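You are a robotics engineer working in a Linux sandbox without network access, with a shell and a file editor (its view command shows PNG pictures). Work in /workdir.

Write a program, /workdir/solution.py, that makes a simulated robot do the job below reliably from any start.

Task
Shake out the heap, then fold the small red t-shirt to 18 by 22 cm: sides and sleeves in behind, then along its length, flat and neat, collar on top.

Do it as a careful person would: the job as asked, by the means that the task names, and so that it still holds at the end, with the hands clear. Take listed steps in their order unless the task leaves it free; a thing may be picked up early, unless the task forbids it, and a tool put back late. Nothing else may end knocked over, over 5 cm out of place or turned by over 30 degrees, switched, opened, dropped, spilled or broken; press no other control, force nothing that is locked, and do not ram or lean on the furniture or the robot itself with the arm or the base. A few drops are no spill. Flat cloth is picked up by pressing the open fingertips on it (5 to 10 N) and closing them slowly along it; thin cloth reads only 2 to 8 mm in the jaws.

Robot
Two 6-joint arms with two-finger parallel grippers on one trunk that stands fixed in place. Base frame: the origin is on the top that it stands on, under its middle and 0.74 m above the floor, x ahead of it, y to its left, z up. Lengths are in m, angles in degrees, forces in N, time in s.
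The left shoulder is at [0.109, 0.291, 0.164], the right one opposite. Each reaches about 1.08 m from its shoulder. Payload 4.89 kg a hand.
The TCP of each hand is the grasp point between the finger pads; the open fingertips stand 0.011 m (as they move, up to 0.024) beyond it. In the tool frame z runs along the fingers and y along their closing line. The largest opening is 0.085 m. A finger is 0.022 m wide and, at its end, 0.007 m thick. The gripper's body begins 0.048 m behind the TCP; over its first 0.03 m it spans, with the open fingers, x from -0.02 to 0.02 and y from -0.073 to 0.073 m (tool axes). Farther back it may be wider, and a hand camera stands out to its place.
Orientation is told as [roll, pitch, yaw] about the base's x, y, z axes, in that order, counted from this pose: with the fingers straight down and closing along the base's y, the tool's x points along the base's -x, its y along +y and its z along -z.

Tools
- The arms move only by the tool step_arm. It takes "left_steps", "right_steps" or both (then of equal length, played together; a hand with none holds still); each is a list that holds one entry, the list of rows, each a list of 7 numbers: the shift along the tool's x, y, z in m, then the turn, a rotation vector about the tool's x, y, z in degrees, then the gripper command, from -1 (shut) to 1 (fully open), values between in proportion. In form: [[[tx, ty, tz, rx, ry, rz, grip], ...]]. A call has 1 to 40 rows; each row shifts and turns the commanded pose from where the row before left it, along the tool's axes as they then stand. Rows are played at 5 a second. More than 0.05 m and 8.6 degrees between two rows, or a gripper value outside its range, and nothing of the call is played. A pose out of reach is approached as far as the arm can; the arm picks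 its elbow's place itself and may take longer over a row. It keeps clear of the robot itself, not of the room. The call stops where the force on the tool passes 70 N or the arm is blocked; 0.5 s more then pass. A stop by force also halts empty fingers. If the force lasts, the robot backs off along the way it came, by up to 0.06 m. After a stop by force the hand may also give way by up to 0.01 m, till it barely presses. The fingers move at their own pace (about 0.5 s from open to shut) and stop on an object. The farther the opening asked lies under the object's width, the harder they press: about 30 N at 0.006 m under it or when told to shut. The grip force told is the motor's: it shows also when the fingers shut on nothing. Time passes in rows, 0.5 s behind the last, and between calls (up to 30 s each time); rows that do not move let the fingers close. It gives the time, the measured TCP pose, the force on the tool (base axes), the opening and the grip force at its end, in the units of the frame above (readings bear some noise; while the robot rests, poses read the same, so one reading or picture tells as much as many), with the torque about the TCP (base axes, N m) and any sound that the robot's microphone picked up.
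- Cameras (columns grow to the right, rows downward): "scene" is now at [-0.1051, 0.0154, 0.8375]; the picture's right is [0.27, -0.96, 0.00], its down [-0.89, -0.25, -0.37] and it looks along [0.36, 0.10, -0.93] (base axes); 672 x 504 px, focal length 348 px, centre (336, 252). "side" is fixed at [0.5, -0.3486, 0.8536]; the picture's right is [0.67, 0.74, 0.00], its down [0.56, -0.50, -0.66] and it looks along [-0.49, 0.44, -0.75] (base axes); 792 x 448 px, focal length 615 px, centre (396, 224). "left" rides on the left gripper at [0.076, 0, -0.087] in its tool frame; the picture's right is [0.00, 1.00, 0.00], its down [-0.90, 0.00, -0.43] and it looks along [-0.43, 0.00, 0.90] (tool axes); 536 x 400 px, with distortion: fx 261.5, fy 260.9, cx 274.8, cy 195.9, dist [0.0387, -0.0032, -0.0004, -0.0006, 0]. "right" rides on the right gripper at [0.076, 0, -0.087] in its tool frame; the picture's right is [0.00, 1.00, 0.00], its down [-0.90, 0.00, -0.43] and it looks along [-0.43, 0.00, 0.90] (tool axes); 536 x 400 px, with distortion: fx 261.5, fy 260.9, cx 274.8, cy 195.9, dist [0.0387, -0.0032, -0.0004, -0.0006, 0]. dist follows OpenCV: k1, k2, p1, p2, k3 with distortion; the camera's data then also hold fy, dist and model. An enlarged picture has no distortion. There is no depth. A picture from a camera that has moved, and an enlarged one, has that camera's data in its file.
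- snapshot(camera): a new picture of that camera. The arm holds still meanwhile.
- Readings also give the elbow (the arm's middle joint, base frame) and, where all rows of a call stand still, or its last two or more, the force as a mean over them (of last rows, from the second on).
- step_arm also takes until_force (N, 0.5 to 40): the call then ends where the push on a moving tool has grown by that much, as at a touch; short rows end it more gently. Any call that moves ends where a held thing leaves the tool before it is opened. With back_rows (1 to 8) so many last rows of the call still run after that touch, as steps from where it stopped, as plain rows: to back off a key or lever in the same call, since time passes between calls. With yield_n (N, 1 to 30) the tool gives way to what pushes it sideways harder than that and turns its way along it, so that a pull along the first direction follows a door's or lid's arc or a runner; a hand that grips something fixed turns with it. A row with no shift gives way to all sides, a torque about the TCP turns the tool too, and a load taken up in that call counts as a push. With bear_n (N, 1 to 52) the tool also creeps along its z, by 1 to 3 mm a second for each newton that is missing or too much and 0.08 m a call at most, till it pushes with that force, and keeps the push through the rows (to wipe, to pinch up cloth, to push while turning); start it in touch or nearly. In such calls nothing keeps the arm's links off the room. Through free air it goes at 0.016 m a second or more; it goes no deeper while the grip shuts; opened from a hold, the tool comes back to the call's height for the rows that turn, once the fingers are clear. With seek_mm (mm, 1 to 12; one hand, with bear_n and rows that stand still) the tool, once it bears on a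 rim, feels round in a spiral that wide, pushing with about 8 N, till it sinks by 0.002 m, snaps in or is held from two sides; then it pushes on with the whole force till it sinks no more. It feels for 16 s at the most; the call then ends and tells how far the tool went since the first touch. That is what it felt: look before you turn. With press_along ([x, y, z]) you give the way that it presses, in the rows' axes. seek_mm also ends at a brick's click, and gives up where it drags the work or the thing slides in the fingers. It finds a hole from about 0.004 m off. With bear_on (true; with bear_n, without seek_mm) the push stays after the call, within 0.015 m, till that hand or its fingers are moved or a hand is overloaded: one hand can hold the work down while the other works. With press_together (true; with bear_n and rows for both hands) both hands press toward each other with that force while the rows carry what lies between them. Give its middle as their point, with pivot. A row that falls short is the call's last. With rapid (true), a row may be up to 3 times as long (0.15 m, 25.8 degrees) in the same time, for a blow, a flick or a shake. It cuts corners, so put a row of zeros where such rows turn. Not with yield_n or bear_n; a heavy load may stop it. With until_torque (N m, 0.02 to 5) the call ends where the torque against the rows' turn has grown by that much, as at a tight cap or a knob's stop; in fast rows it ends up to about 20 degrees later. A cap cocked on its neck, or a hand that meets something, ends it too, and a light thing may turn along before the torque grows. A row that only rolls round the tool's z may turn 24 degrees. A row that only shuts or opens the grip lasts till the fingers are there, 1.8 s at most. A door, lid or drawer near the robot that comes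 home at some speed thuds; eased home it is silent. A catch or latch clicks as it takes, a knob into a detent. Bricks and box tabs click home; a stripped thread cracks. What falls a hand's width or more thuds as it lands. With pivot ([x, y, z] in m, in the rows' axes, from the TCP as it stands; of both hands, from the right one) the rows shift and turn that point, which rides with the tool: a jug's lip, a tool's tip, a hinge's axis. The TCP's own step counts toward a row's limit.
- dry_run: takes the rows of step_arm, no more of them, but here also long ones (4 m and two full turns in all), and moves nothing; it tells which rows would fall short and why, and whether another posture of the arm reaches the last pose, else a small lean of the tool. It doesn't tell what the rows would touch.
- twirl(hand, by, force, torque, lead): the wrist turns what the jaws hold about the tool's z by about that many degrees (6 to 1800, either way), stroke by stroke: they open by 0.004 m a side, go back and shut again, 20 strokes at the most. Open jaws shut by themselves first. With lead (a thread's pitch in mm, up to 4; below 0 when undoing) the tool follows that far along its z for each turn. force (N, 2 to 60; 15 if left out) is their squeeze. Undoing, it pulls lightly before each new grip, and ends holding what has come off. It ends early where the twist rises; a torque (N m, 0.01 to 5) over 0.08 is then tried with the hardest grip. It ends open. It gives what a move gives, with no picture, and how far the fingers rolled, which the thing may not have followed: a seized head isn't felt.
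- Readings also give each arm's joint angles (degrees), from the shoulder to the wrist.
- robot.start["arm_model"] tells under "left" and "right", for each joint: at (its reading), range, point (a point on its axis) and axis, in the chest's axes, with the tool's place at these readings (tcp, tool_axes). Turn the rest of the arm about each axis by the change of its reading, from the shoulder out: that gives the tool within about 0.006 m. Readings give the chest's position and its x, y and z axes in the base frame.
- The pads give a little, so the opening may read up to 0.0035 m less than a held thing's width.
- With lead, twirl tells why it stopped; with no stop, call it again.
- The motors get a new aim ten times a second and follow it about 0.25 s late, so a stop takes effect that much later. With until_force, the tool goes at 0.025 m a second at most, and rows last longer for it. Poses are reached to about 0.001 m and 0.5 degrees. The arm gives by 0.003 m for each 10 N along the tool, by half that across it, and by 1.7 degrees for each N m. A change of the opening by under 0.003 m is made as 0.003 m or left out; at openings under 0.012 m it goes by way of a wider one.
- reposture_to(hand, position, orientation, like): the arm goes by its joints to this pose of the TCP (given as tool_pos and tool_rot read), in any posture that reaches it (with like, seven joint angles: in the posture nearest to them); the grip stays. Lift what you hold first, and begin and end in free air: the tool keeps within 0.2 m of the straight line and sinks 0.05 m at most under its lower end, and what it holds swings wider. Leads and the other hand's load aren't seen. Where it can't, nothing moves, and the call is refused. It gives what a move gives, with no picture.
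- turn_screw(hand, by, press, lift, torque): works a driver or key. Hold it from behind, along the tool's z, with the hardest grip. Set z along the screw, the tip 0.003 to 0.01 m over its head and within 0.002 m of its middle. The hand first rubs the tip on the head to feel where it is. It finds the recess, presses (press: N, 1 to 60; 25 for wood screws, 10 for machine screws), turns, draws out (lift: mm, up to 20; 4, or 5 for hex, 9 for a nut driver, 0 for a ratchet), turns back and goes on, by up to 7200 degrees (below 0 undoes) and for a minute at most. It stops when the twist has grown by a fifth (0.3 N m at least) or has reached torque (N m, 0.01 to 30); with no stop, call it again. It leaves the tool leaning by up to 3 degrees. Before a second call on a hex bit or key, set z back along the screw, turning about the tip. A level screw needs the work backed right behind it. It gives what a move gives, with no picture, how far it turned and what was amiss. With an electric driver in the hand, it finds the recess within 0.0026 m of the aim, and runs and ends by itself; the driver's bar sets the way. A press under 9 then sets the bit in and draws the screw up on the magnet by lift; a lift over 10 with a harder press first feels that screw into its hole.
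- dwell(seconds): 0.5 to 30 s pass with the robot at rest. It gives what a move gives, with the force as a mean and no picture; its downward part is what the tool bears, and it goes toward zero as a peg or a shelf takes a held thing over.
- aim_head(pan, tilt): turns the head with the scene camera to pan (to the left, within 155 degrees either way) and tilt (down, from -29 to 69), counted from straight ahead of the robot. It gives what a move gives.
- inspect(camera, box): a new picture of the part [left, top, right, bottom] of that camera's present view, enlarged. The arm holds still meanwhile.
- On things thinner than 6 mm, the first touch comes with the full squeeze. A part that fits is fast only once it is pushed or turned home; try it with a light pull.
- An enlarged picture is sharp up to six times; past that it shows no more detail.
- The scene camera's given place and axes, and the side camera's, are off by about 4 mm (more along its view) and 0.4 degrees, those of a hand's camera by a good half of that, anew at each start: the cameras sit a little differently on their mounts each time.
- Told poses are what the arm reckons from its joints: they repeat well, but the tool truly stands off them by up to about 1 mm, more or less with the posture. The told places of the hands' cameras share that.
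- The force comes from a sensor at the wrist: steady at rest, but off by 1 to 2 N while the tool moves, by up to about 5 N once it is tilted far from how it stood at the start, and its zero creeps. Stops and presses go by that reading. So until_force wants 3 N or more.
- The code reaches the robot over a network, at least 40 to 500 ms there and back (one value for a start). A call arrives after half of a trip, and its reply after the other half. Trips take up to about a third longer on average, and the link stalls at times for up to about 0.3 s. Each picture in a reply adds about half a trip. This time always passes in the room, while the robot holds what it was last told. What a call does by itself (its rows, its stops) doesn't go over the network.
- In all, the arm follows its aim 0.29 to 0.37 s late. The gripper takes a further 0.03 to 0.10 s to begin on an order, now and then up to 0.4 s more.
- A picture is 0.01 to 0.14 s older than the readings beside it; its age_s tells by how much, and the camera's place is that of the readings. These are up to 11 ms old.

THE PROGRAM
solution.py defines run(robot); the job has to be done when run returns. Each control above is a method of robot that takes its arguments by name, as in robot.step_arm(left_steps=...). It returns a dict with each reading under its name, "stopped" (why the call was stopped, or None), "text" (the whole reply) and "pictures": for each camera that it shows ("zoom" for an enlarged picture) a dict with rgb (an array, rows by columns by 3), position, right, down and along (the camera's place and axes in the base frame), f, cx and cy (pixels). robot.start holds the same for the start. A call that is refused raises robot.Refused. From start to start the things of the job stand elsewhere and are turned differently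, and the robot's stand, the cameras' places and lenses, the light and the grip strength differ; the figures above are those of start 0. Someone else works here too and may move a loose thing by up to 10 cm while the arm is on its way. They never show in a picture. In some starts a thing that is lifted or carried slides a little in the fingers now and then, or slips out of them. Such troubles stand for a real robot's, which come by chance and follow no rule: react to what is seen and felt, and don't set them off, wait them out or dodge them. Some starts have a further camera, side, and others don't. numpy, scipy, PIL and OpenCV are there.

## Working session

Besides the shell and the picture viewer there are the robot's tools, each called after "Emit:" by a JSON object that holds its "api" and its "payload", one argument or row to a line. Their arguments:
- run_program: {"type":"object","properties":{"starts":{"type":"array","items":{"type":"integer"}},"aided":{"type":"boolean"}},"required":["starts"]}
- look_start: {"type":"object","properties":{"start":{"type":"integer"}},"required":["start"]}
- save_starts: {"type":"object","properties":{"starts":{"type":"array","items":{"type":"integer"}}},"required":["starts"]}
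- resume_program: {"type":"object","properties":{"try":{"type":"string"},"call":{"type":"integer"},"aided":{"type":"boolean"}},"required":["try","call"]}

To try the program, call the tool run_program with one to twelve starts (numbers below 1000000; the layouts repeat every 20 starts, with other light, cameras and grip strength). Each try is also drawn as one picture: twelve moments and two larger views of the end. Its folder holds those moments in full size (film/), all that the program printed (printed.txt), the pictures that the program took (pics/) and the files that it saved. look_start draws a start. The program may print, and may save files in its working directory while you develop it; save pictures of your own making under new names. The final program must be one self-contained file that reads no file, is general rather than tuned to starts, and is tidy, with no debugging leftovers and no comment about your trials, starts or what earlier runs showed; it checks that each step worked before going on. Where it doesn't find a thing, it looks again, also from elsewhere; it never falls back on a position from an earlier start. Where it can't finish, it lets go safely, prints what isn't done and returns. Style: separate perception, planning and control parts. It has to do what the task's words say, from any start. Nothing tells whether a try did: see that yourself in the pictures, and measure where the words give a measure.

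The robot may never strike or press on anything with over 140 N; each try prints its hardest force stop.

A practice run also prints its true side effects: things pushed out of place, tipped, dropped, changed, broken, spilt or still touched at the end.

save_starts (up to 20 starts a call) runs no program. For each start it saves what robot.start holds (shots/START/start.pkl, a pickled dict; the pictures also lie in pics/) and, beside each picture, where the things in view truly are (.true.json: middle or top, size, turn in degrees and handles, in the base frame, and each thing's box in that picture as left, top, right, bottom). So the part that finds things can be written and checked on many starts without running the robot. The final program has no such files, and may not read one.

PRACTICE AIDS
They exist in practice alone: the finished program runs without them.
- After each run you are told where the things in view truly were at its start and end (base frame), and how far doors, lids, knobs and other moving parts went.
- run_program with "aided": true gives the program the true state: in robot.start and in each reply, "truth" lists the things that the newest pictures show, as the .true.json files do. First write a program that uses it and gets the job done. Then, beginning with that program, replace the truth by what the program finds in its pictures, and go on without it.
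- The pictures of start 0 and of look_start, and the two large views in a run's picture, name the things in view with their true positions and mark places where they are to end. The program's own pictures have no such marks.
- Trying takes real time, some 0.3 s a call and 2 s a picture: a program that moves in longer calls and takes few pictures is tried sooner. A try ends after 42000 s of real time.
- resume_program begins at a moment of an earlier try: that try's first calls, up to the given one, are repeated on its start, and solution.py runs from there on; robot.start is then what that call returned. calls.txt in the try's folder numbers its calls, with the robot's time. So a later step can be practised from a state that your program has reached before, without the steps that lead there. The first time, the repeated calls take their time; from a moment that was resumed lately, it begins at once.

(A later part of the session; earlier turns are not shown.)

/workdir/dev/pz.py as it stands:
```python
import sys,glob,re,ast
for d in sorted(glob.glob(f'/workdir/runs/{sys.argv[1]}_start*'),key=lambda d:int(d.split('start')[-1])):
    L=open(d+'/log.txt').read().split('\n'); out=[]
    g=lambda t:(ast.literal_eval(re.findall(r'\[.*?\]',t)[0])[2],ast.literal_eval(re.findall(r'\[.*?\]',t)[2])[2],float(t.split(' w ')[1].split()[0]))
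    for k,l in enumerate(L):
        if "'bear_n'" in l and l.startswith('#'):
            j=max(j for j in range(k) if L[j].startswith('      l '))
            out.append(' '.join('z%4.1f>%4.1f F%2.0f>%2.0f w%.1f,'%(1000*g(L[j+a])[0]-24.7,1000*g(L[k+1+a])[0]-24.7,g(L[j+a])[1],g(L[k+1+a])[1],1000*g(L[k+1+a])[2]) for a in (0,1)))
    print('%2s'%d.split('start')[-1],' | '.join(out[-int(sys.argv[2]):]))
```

View /workdir/dev/v.jpg

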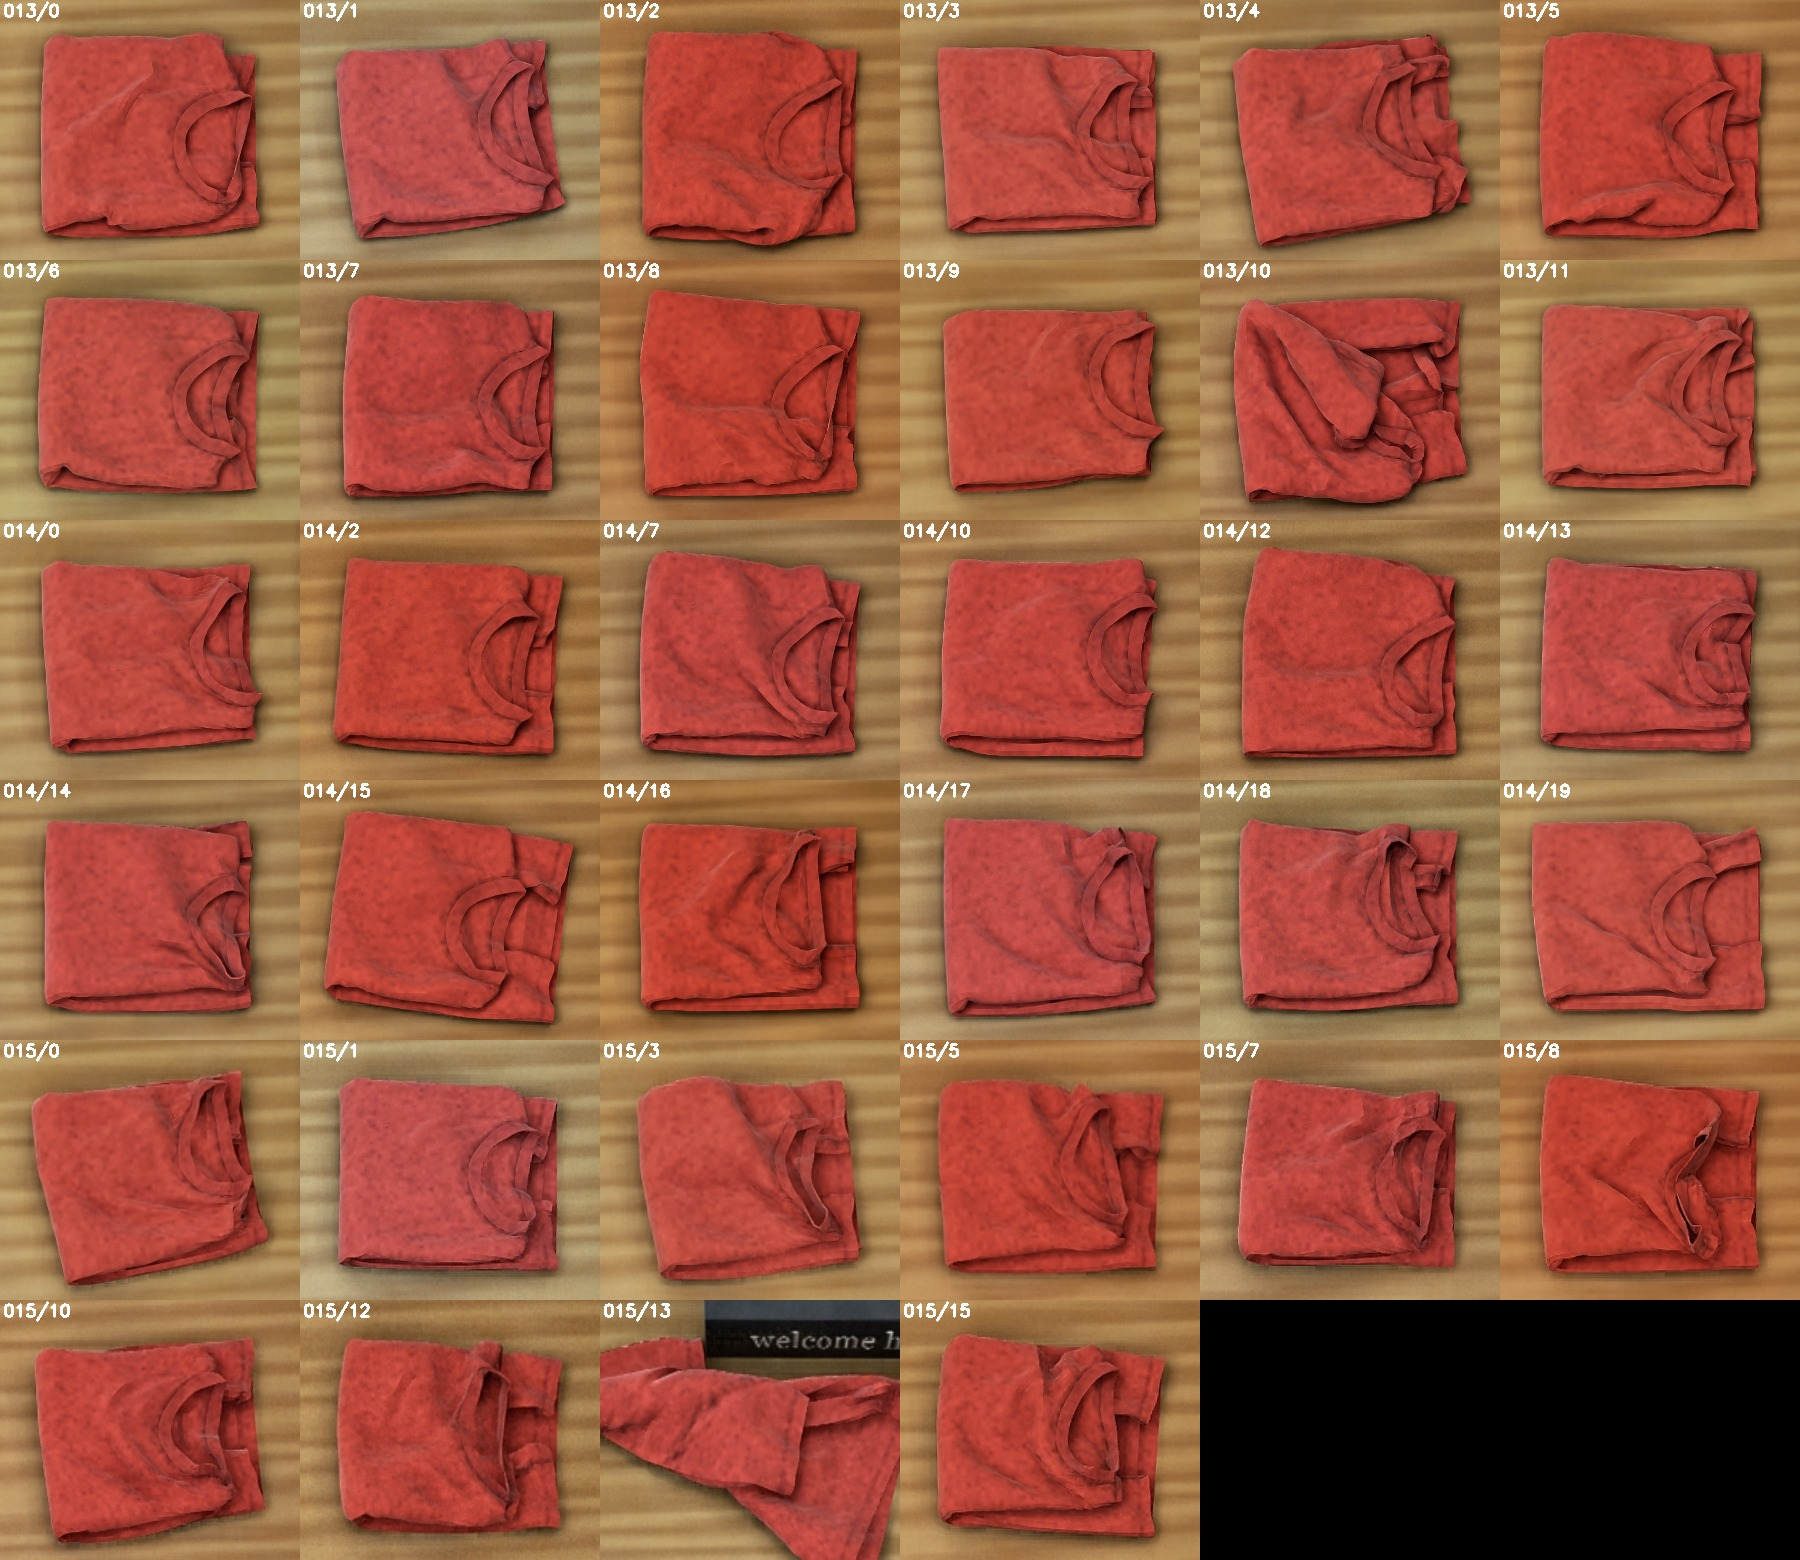

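```bash
cd /workdir; diff <(sed -n '1,/^def run(robot)/p' runs/014_start0/solution.py) <(sed -n '1,/^def run(robot)/p' runs/015_start0/solution.py) | cut -c1-200; python3 dev/pz.py 013 1; python3 dev/pz.py 014 1; python3 dev/pz.py 015 1
```

```text
511,514c511,512
< SIDE_OPENING, SIDE_SWEEP, SIDE_INSET = 0.034, 0.025, 0.0
< LENGTH_OPENING, LENGTH_SWEEP, LENGTH_INSET = 0.04, 0.06, 0.018
< SLIDE, PAUSE, WIPE = 0.0, 0, 0
< SLEEVE_TIP = (0.32, 0.245)
---
> SIDE_OPENING, SIDE_SWEEP = 0.034, 0.028
> LENGTH_OPENING, LENGTH_SWEEP = 0.04, 0.06
516c514,516
< SIDE_ROLL, LENGTH_ROLL = 0.003, 0.015
---
> SIDE_ROLL, LENGTH_ROLL = 0.0035, 0.018
> # Where the tip of a flat sleeve lies: up from the hem, and out from the middle.
> SLEEVE_ALONG, SLEEVE_OUT = 0.32, 0.242
550c550
<     """Places on both sleeves' ends, and where these would lie if the sleeves were flat."""
---
>     """Places on both sleeves' ends, each with a goal toward where it lies when the sleeve is flat."""
555c555,557
<         goal = body.place(SLEEVE_TIP[0], side * SLEEVE_TIP[1]) - sleeve.place + place
---
>         along, left = body.measure(sleeve.place)
>         goal = (place + np.clip(SLEEVE_ALONG - along, -0.015, 0.015) * body.along
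>                 + np.clip(SLEEVE_OUT - side * left, 0, 0.03) * out)
585,589c587,590
<     places = (sleeve.place - (0.014 + SIDE_INSET + depth) * unit(sleeve.outward + out),
<               body.place(low + 0.016 + depth, side * (edge - 0.01 - SIDE_INSET - depth)))
<     line = body.place(0, side * (half + SIDE_ROLL + 0.002 * other_is_in - 0.003 * SLIDE))
<     return make_fold([drawn_in(place, -out, room) for place in places], (0.018 if other_is_in else 0.012, 0.012),
<                      line, -out, SIDE_OPENING, SIDE_SWEEP)
---
>     places = (sleeve.place - (0.014 + depth) * unit(sleeve.outward + out),
>               body.place(low + 0.016 + depth, side * (edge - 0.01 - depth)))
>     return make_fold([drawn_in(place, -out, room) for place in places], (0.018 if other_is_in else 0.012, 0.011),
>                      body.place(0, side * (half + SIDE_ROLL)), -out, SIDE_OPENING, SIDE_SWEEP)
598c599
<         places.append(body.place(top - LENGTH_INSET - depth, middle + side * 0.068))
---
>         places.append(body.place(top - 0.02 - depth, middle + side * 0.068))
600c601
<     line = body.place(low + FOLDED_LENGTH + LENGTH_ROLL - 0.003 * SLIDE, 0)
---
>     line = body.place(low + FOLDED_LENGTH + LENGTH_ROLL, 0)
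749c750
<     return with_sweep(bar_path(state, [first] * (1 + PAUSE) + [last, np.r_[end, LAY_REST, angle]], 0.035), way, sweep)
---
>     return with_sweep(bar_path(state, [first, last, np.r_[end, LAY_REST, angle]], 0.035), way, sweep)
802c803
<         pose[:, :2] += (gathered * max(begun, SLIDE * (share > 0)) + flap * ahead)[:, None] * fold.inward
---
>         pose[:, :2] += (gathered * begun + flap * ahead)[:, None] * fold.inward
902c903
<     def pinch(self, slide):
---
>     def pinch(self):
904,905c905,906
<         shut = np.r_[0, np.linspace(0, 1, 5)]
<         self.play(self.state + shut[:, None, None] * np.r_[slide, 0, 0, 0, 0], self.opening * (1 - shut), bear_n=6)
---
>         openings = np.r_[self.opening, np.linspace(self.opening, 0, 5)]
>         self.play([self.state] * len(openings), openings, bear_n=6)
994a996,999
>     def look_at_shirt(self):
>         self.look()
>         return Shirt(self.outline, self.picture, self.likely_along)
> 
1020c1025
<     def take(self, path, opening, thickness, slide=(0, 0)):
---
>     def take(self, path, opening, thickness):
1022c1027
<         if not self.arms.pinch(slide):
---
>         if not self.arms.pinch():
1079c1084
<         lifts_before, hem_tries, smoothings, stroked_at = self.lifts, 0, 0, None
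---
>         lifts_before, hem_tries, smoothings = self.lifts, 0, 0
1082,1089c1087,1092
<             self.look()
<             shirt = Shirt(self.outline, self.picture, self.likely_along)
<             if shirt.is_face_down and self.lifts > lifts_before:
<                 if WIPE and shirt.sleeve_reach < 0.23 and stroked_at != self.lifts:
<                     stroked_at = self.lifts
<                     with contextlib.suppress(Setback):
<                         self.draw_out_sleeves(shirt.body)
<                     continue
---
>             shirt, shaken = self.look_at_shirt(), self.lifts > lifts_before
>             if shaken and shirt.is_face_down and shirt.sleeve_reach < SLEEVE_OUT - 0.015:
>                 with contextlib.suppress(Setback):
>                     self.draw_out_sleeves(shirt.body)
>                 shirt = self.look_at_shirt()
>             if shaken and shirt.is_face_down:
1111,1112c1114
<         path = self.take(plan_fold(fold, self.room), fold.opening, 0.015,
<                          SLIDE * (self.misses == 0) * fold.opening / 2 * fold.inward)
---
>         path = self.take(plan_fold(fold, self.room), fold.opening, 0.015)
1140c1142
<                 return self.look_for(ring[(ring - fold.line) @ fold.inward > 0], body, 0.012)
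---
>                 return self.look_for(ring[(ring - fold.line) @ fold.inward > 0], body, 0.014)
 0 z 1.7> 2.6 F 1> 6 w2.2, z 2.5> 4.0 F 2> 6 w3.7,
 1 z 2.8> 4.0 F 3> 6 w2.3, z 2.6> 4.0 F 2> 5 w2.0,
 2 z 2.2> 3.3 F 1> 6 w2.0, z 3.0> 3.3 F 2> 5 w2.8,
 3 z 2.4> 3.8 F 3> 6 w3.2, z 2.6> 3.5 F 2> 7 w3.6,
 4 z 2.0> 3.3 F 3> 6 w1.7, z 2.3> 4.0 F 3> 5 w3.3,
 5 z 1.4> 2.8 F 3> 6 w2.5, z 2.1> 3.7 F 2> 7 w3.2,
 6 z 2.1> 3.4 F 2> 6 w0.8, z 3.0> 4.1 F 3> 6 w3.6,
 7 z 2.4> 3.2 F 2> 6 w1.5, z 2.1> 3.3 F 2> 5 w2.7,
 8 z 1.5> 2.2 F 1> 6 w3.1, z 2.3> 3.4 F 2> 6 w0.8,
 9 z 2.5> 3.8 F 3> 6 w2.3, z 2.8> 4.2 F 2> 5 w3.4,
10 z 1.1> 2.1 F 1> 6 w3.3, z 2.5> 3.4 F 2> 5 w0.7,
11 z 3.6> 3.1 F 1> 6 w2.0, z 2.8> 4.2 F 3> 5 w2.4,
 0 z 2.1> 3.1 F 2> 6 w4.4, z 2.6> 3.9 F 2> 5 w3.0,
 2 z 2.6> 3.5 F 2> 7 w2.4, z 2.6> 4.2 F 2> 7 w3.6,
 7 z 3.6> 3.2 F 1> 6 w6.9, z 4.1> 4.4 F 3> 6 w2.1,
10 z 3.0> 3.7 F 2> 7 w4.0, z 2.7> 3.6 F 2> 6 w2.6,
12 z 1.3> 3.0 F 3> 6 w1.9, z 1.2> 2.5 F 2> 6 w2.7,
13 z 1.7> 3.0 F 3> 8 w4.8, z 2.3> 4.1 F 2> 7 w4.8,
14 z 2.4> 3.5 F 2>10 w3.8, z 2.2> 3.6 F 3> 8 w3.8,
15 z 3.7> 4.0 F 3> 6 w2.1, z 3.9> 4.4 F 3> 6 w7.5,
16 z 3.5> 3.7 F 3> 6 w3.1, z 3.9> 3.9 F 2> 7 w2.7,
17 z 3.4> 3.6 F 1> 6 w6.7, z 4.1> 4.2 F 2> 6 w2.5,
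18 z 1.6> 2.8 F 2> 6 w4.4, z 3.3> 4.2 F 2> 7 w4.4,
19 z 2.6> 3.3 F 1> 6 w2.9, z 2.8> 4.3 F 3> 6 w4.7,
 0 z 2.4> 2.9 F 1> 6 w4.1, z 3.2> 4.2 F 2> 6 w3.0,
 1 z 1.6> 3.1 F 3> 7 w3.1, z 2.3> 3.8 F 3> 5 w3.1,
 2 z-0.6>-0.1 F-0> 6 w3.2, z 0.3> 1.7 F 2> 5 w4.0,
 3 z 1.9> 3.4 F 2> 6 w6.0, z 2.1> 3.6 F 3> 6 w4.0,
 4 z 0.7> 1.4 F 1> 6 w3.6, z-0.1> 1.5 F 2> 5 w4.3,
 5 z 1.7> 3.1 F 4> 6 w4.0, z 2.5> 3.2 F 2> 7 w2.7,
 7 z 1.0> 2.6 F 2> 6 w4.5, z 2.3> 4.2 F 3> 5 w3.6,
 8 z 3.8> 4.4 F 3> 7 w3.6, z 4.4> 5.0 F 3> 6 w4.5,
10 z 3.0> 4.2 F 3> 7 w4.0, z 2.8> 3.7 F 2> 6 w4.3,
12 z 1.6> 2.7 F 1> 6 w2.7, z 1.6> 3.2 F 3> 6 w6.7,
13 z 0.1>-0.8 F 0> 6 w3.2, z 0.4> 1.7 F 2> 8 w3.6,
15 z 2.6> 3.1 F 2> 6 w3.6, z 3.5> 4.6 F 3> 6 w2.4,
```

```bash
cd /workdir; cat dev/tail13.py; for r in 009_start0 010_start0 011_start9 012_start9; do echo "=== $r"; sed -n '/^def variant/,/^$/p' runs/$r/solution.py; grep -n "def length_fold" -A14 runs/$r/solution.py; done; cat dev/r1.py dev/res.sh; cat dev/e8.py | head -80
```

```text
_check = Job.check_packet
def check_packet(s, body):
    def close():
        c = s.outline.centre
        s.cameras.enlarged([[*(c + [a, b]), 0] for a in (-.15, .15) for b in (-.17, .17)])
    def side_view():
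        c = s.outline.centre
        q = park_pose(s.arms.state, s.room); q[0] = [c[0], c[1] + 0.15, 0.05, 0, -0.6, -math.pi / 2]
        s.arms.travel(relax(q[None], ROAM, s.room)[0], s.room, 0.085); s.cameras.snapshot("left")
    try:
        _check(s, body)
    except Setback as e:
        print("CHECK FAILED", e)
    close()
    try:
        side_view(); s.park()
        st, poses = s.arms.state, []
        line = [np.r_[body.place(a, 0), z] for a, z in ((0.17, 0.08), (0.17, 0.035), (0.11, 0.024), (0.05, 0.018), (0.01, 0.016), (-0.02, 0.016))]
        for p in line:
            q = st.copy(); q[1] = [*p, 0, 0, wrap(2 * (heading(body.left) - math.pi / 2)) / 2]; poses.append(q)
        path = relax(join(poses, 0.015), LEAN, s.room)
        s.arms.travel(path[0], s.room, 0.085)
        s.arms.play(path[1:])
        s.look(); packet_size(s.outline, body); close(); side_view(); s.park()
    except Setback as e:
        print("TAIL FAILED", e)
Job.check_packet = check_packet
MOST_LIFTS = 6
=== 009_start0
=== 010_start0
=== 011_start9
=== 012_start9

def run(robot):
    W, INSET, TILT, END, SWEEP = 0.03, 0.009, 0, 0.018, 0.055
    d = Dev(robot)
    body = Frame(np.array([0.35, -0.195]), unit(np.array([-0.053, 0.999])))
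    o = d.look()
    grips = []
    for side in (1, -1):
        lat = side * 0.068 + 0.004
        grips.append(Grip(body.place(o.edge(body, body.along, body.place(0, lat - side * 0.005)) - INSET, lat), heading(body.along)))
    path = d.take(grips, lambda p: fold_path(p, body.place(0.222, 0), -body.along, W / 2, math.radians(TILT), END), W, 0.015)
    d.arms.play(path)
    d.sweep(-body.along, 0.03, SWEEP)
    o = d.look(body.place(0.11, 0))
    print("final", cv2.minAreaRect(o.ring.astype(np.float32)), o.area)
    d.stroke([np.r_[body.place(a, 0), z] for a, z in ((0.13, 0.03), (0.07, 0.02), (0.03, 0.016), (-0.02, 0.016))], heading(body.left), 0.085)
    o = d.look(body.place(0.11, 0))
    print("final", cv2.minAreaRect(o.ring.astype(np.float32)), o.area)
#!/bin/bash
cd /workdir; date; f=$(ls -d runs/$1*|head -1)/log.txt; grep "^final\|SETBACK\|^shift\|^widths\|TEXT\|^edges\|^shirt" $f | cut -c1-200; grep TRUTH $f | grep -o "'top_z': [0-9.]*\|'neck.*" | paste - - | uniq | tail -${2:-3}

def run(robot):
    i = IDS[tuple(robot.start["left_tool_pos"])]
    # hem closing, lay start y, late drag, P closing, P below neck, side (opening, tilt), length (opening, tilt)
    V = {0: ("a", 0.32, 0.0, "t", 0.10, (.034, 40), (.04, 40)),
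         1: ("t", 0.32, 0.0, "r", 0.10, (.034, 40), (.04, 20)),
         2: ("a", 0.32, 0.1, "r", 0.10, (.034, 55), (.05, 40)),
         3: ("a", 0.32, 0.0, "t", 0.08, (.034, 55), (.05, 20)),
         4: ("t", 0.32, 0.0, "t", 0.08, (.034, 25), (.04, 40)),
         5: ("t", 0.32, 0.1, "r", 0.08, (.034, 40), (.05, 40)),
         6: ("a", 0.27, 0.0, "r", 0.10, (.028, 40), (.04, 40)),
         7: ("t", 0.27, 0.0, "r", 0.08, (.028, 55), (.04, 55)),
         8: ("t", 0.32, 0.1, "t", 0.10, (.04, 40), (.05, 55)),
         9: ("a", 0.32, 0.1, "t", 0.10, (.04, 55), (.04, 0)),
         10: ("a", 0.32, 0.0, "r", 0.08, (.034, 40), (.06, 40)),
         11: ("t", 0.27, 0.0, "t", 0.10, (.034, 40), (.04, 40))}[i]
    print("variant", i, V)
    robot = Tap(robot)
    arms, cams = Arms(robot), Cameras(robot)
    room = Room(cams.whole, robot_capsules(arms.state))
    print("room", room.far, room.right)
    X, Y = np.eye(2)
    zoom = lambda: cams.enlarged([[x, y, 0] for x in (0.05, room.far) for y in (-0.27, 0.36)])

    def look(back=0.05):
        arms.travel(park_pose(arms.state, room), room, back_off=back)
        pic = zoom()
        return shirt_on_table(pic, room), pic

    def take(outline, grips, carry, opening, height, use_shift=True):
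        hover, pose, path = plan_pinch(grips, carry, room)
        print("pinch", pose[:, :2].round(4).tolist(), np.degrees(pose[:, 3:]).round().tolist())
        arms.travel(hover, room, opening)
        shift, fit = cloth_shift(outline, [cams.snapshot(h) for h in HANDS], pose[:, :2])
        print("shift", shift.round(4), round(float(fit), 3))
        move = np.r_[shift, 0, 0, 0, 0] * (use_shift and fit > 0.6)
        arms.pinch(pose + move, height)
        print("widths", arms.widths)
        return path + move

    def shake_out(path, span):
        arms.play(path[:np.argmax(path[:, 0, 2]) + 1])
        taut = arms.play(stretch_path(arms.state, span)[1:], until_force=3)
        print("span", hand_span(arms.state), taut)
        arms.play(shake_path(arms.state, 0.008), rapid=True)
        pic = cams.enlarged([[HANG[0], HANG[1] + s * 0.3, z] for s in (1, -1) for z in (0.0, 0.54)])
        o = shirt_in_air(pic, arms.state)
        length = arms.state[:, 2].mean() - o.ring[:, 1].min()
        print("hang length", length, "area", o.area)
        return length

    def fold(o, grips, line, inward, w, tilt, end, height):
        path = take(o, grips, lambda p: fold_path(p, line, inward, w / 2, math.radians(tilt), end), w, height)
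        print("fold line", line.round(4), inward.round(3), "end", path[-1, :, :3].round(4).tolist(), np.degrees(path[-1, :, 3:]).round().tolist())
        arms.play(path)
        for h in HANDS: cams.snapshot(h)
        arms.release(0.03)
        return look()[0]

    def report(s, pic):
        seam = front_seam(pic, s.neck)
        print("shirt", s.hem_is_spread, s.is_open, "origin", s.body.origin.round(3), "along", s.body.along.round(3), "len %.3f seam %.3f area %.4f" % (s.length, seam, s.outline.area),
              [np.round(s.body.measure(sleeve_end(s.outline, s.body, k).place), 3).tolist() for k in (1, -1)])
        return seam

    try:
        arms.travel(park_pose(arms.state, room), room, 0.0)
        o, pic = look(0)
        a, b = max(itertools.combinations(o.corners(), 2), key=lambda p: np.linalg.norm(p[0].place - p[1].place))
        grips = [Grip(c.place - 0.015 * c.outward, heading(across(c.outward))) for c in (a, b)]
        length = min(0.33, max(0.27, shake_out(take(o, grips, lift_path, 0.04, 0.015, False), 0.54)))
        end = np.array([min(room.far - 0.14, 0.53), 0.04])
        arms.play(lay_path(lay_wish(arms.state, end - (length + 0.03) * X, end, 0, length), room)[1:])
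        arms.release(0.04)
        o, pic = look()
        s = Shirt(o, X)
        x = min(room.far - 0.32, 0.36)
        for turn in range(4):
            seam = report(s, pic)
            if turn and s.is_open and seam < 0.025:
```

```bash
cd /workdir; grep "^shirt\|^hanging\|^Trying\|^Setback\|FORCED\|^plan_pinch" runs/015_start13/log.txt | cut -c1-130 | tail -36; python3 dev/stage.py 015 13 shirt all 4 0.0015 "(0.02,0.66,-0.34,0.40)"
```

```text
shirt hem open down smooth [ 0.309 -0.207] [-0.021  1.   ] len 0.443 area 0.1482 [[0.332, 0.241], [0.35, -0.235]]
plan_pinch ([[0.075, 0.1189], [0.1549, -0.1946]], [[0.0, 0.0, -89.0], [0.0, -18.0, -89.0]], 'end', [[0.325, 0.124, 0.012], [0.258,
plan_pinch ([[0.523, 0.1448], [0.4616, -0.1864]], [[0.0, 0.0, -89.0], [0.0, 0.0, -89.0]], 'end', [[0.284, 0.14, 0.012], [0.359, -0
plan_pinch ([[0.075, 0.1189], [0.1549, -0.1946]], [[0.0, 0.0, -89.0], [0.0, -18.0, -89.0]], 'end', [[0.325, 0.124, 0.012], [0.258,
plan_pinch ([[0.5247, 0.1326], [0.4507, -0.1943]], [[0.0, 0.0, 89.0], [0.0, 0.0, -91.0]], 'end', [[0.295, 0.135, 0.018], [0.361, -
plan_pinch ([[0.2434, 0.2076], [0.3796, 0.1919]], [[0.0, -1.0, 1.0], [0.0, 8.0, 1.0]], 'end', [[0.248, -0.142, 0.02], [0.384, -0.1
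FORCED DROP
Trying again: the cloth has slipped
plan_pinch ([[0.2607, 0.1441], [0.3993, 0.1832]], [[0.0, -6.0, -3.0], [0.0, 6.0, -3.0]], 'end', [[0.25, -0.04, 0.02], [0.383, -0.0
Setback: the packet's top is not smooth
shirt     [ 0.229 -0.078] [0.991 0.131] len 0.206 area 0.0435 [[0.2, 0.082], [0.201, 0.035]]
plan_pinch ([[0.2489, 0.0233], [0.3966, -0.179]], [[0.0, 0.0, -57.0], [0.0, 0.0, -50.0]], 'end', [[0.348, 0.13, 0.363], [0.4, -0.1
hanging_length (np.float64(0.187), 'span', np.float64(0.288)) cpu 0.0
shirt     [0.544 0.059] [-0.999  0.04 ] len 0.209 area 0.0394 [[0.201, 0.036], [0.201, -0.009]]
plan_pinch ([[0.3488, 0.0638], [0.482, -0.0765]], [[0.0, 0.0, -37.0], [0.0, 0.0, 106.0]], 'end', [[0.38, 0.123, 0.352], [0.431, -0
hanging_length (np.float64(0.37), 'span', np.float64(0.226)) cpu 0.0
shirt     [0.26  0.217] [ 0.289 -0.957] len 0.428 area 0.1128 [[0.418, 0.058], [0.376, -0.174]]
plan_pinch ([[0.3407, 0.2344], [0.211, -0.1817]], [[0.0, 0.0, -93.0], [0.0, 8.0, 74.0]], 'end', [[0.379, 0.258, 0.352], [0.332, -0
hanging_length (np.float64(0.216), 'span', np.float64(0.5)) cpu 0.0
shirt     [ 0.516 -0.018] [-0.999 -0.038] len 0.240 area 0.0853 [[0.2, 0.083], [0.2, -0.061]]
plan_pinch ([[0.5315, 0.2431], [0.2934, -0.08]], [[0.0, 0.0, 43.0], [0.0, 0.0, 15.0]], 'end', [[0.446, 0.257, 0.363], [0.362, -0.1
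hanging_length (np.float64(0.202), 'span', np.float64(0.437)) cpu 0.0
shirt     [ 0.521 -0.015] [-0.998  0.071] len 0.237 area 0.0667 [[0.221, 0.152], [0.201, 0.08]]
plan_pinch ([[0.5148, 0.2463], [0.2897, -0.1355]], [[0.0, 0.0, 56.0], [0.0, 1.0, 11.0]], 'end', [[0.44, 0.27, 0.363], [0.362, -0.1
hanging_length (np.float64(0.176), 'span', np.float64(0.506)) cpu 0.0
shirt     [ 0.529 -0.012] [-0.999  0.04 ] len 0.229 area 0.0737 [[0.201, 0.113], [0.2, -0.08]]
plan_pinch ([[0.5359, 0.2379], [0.3261, -0.1008]], [[0.0, 0.0, 76.0], [0.0, 0.0, 20.0]], 'end', [[0.447, 0.252, 0.363], [0.374, -0
hanging_length (np.float64(0.165), 'span', np.float64(0.418)) cpu 0.0
shirt     [ 0.524 -0.001] [-1.     0.004] len 0.216 area 0.0601 [[0.204, 0.169], [0.2, 0.125]]
plan_pinch ([[0.511, 0.2386], [0.3234, -0.155]], [[0.0, 0.0, -84.0], [0.0, -0.0, 65.0]], 'end', [[0.438, 0.263, 0.363], [0.374, -0
hanging_length (np.float64(0.104), 'span', np.float64(0.501)) cpu 0.0
shirt     [0.548 0.038] [-0.998  0.057] len 0.172 area 0.0538 [[0.172, 0.06], [0.172, 0.06]]
plan_pinch ([[0.5017, 0.269], [0.3875, -0.0136]], [[0.0, 0.0, 67.0], [0.0, 0.0, -21.0]], 'end', [[0.437, 0.229, 0.352], [0.395, -0
hanging_length (np.float64(0.159), 'span', np.float64(0.413)) cpu 0.0
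shirt     [ 0.547 -0.025] [-0.993  0.118] len 0.211 area 0.0527 [[0.203, 0.13], [0.2, 0.068]]
Setback: the shirt could not be laid open
```

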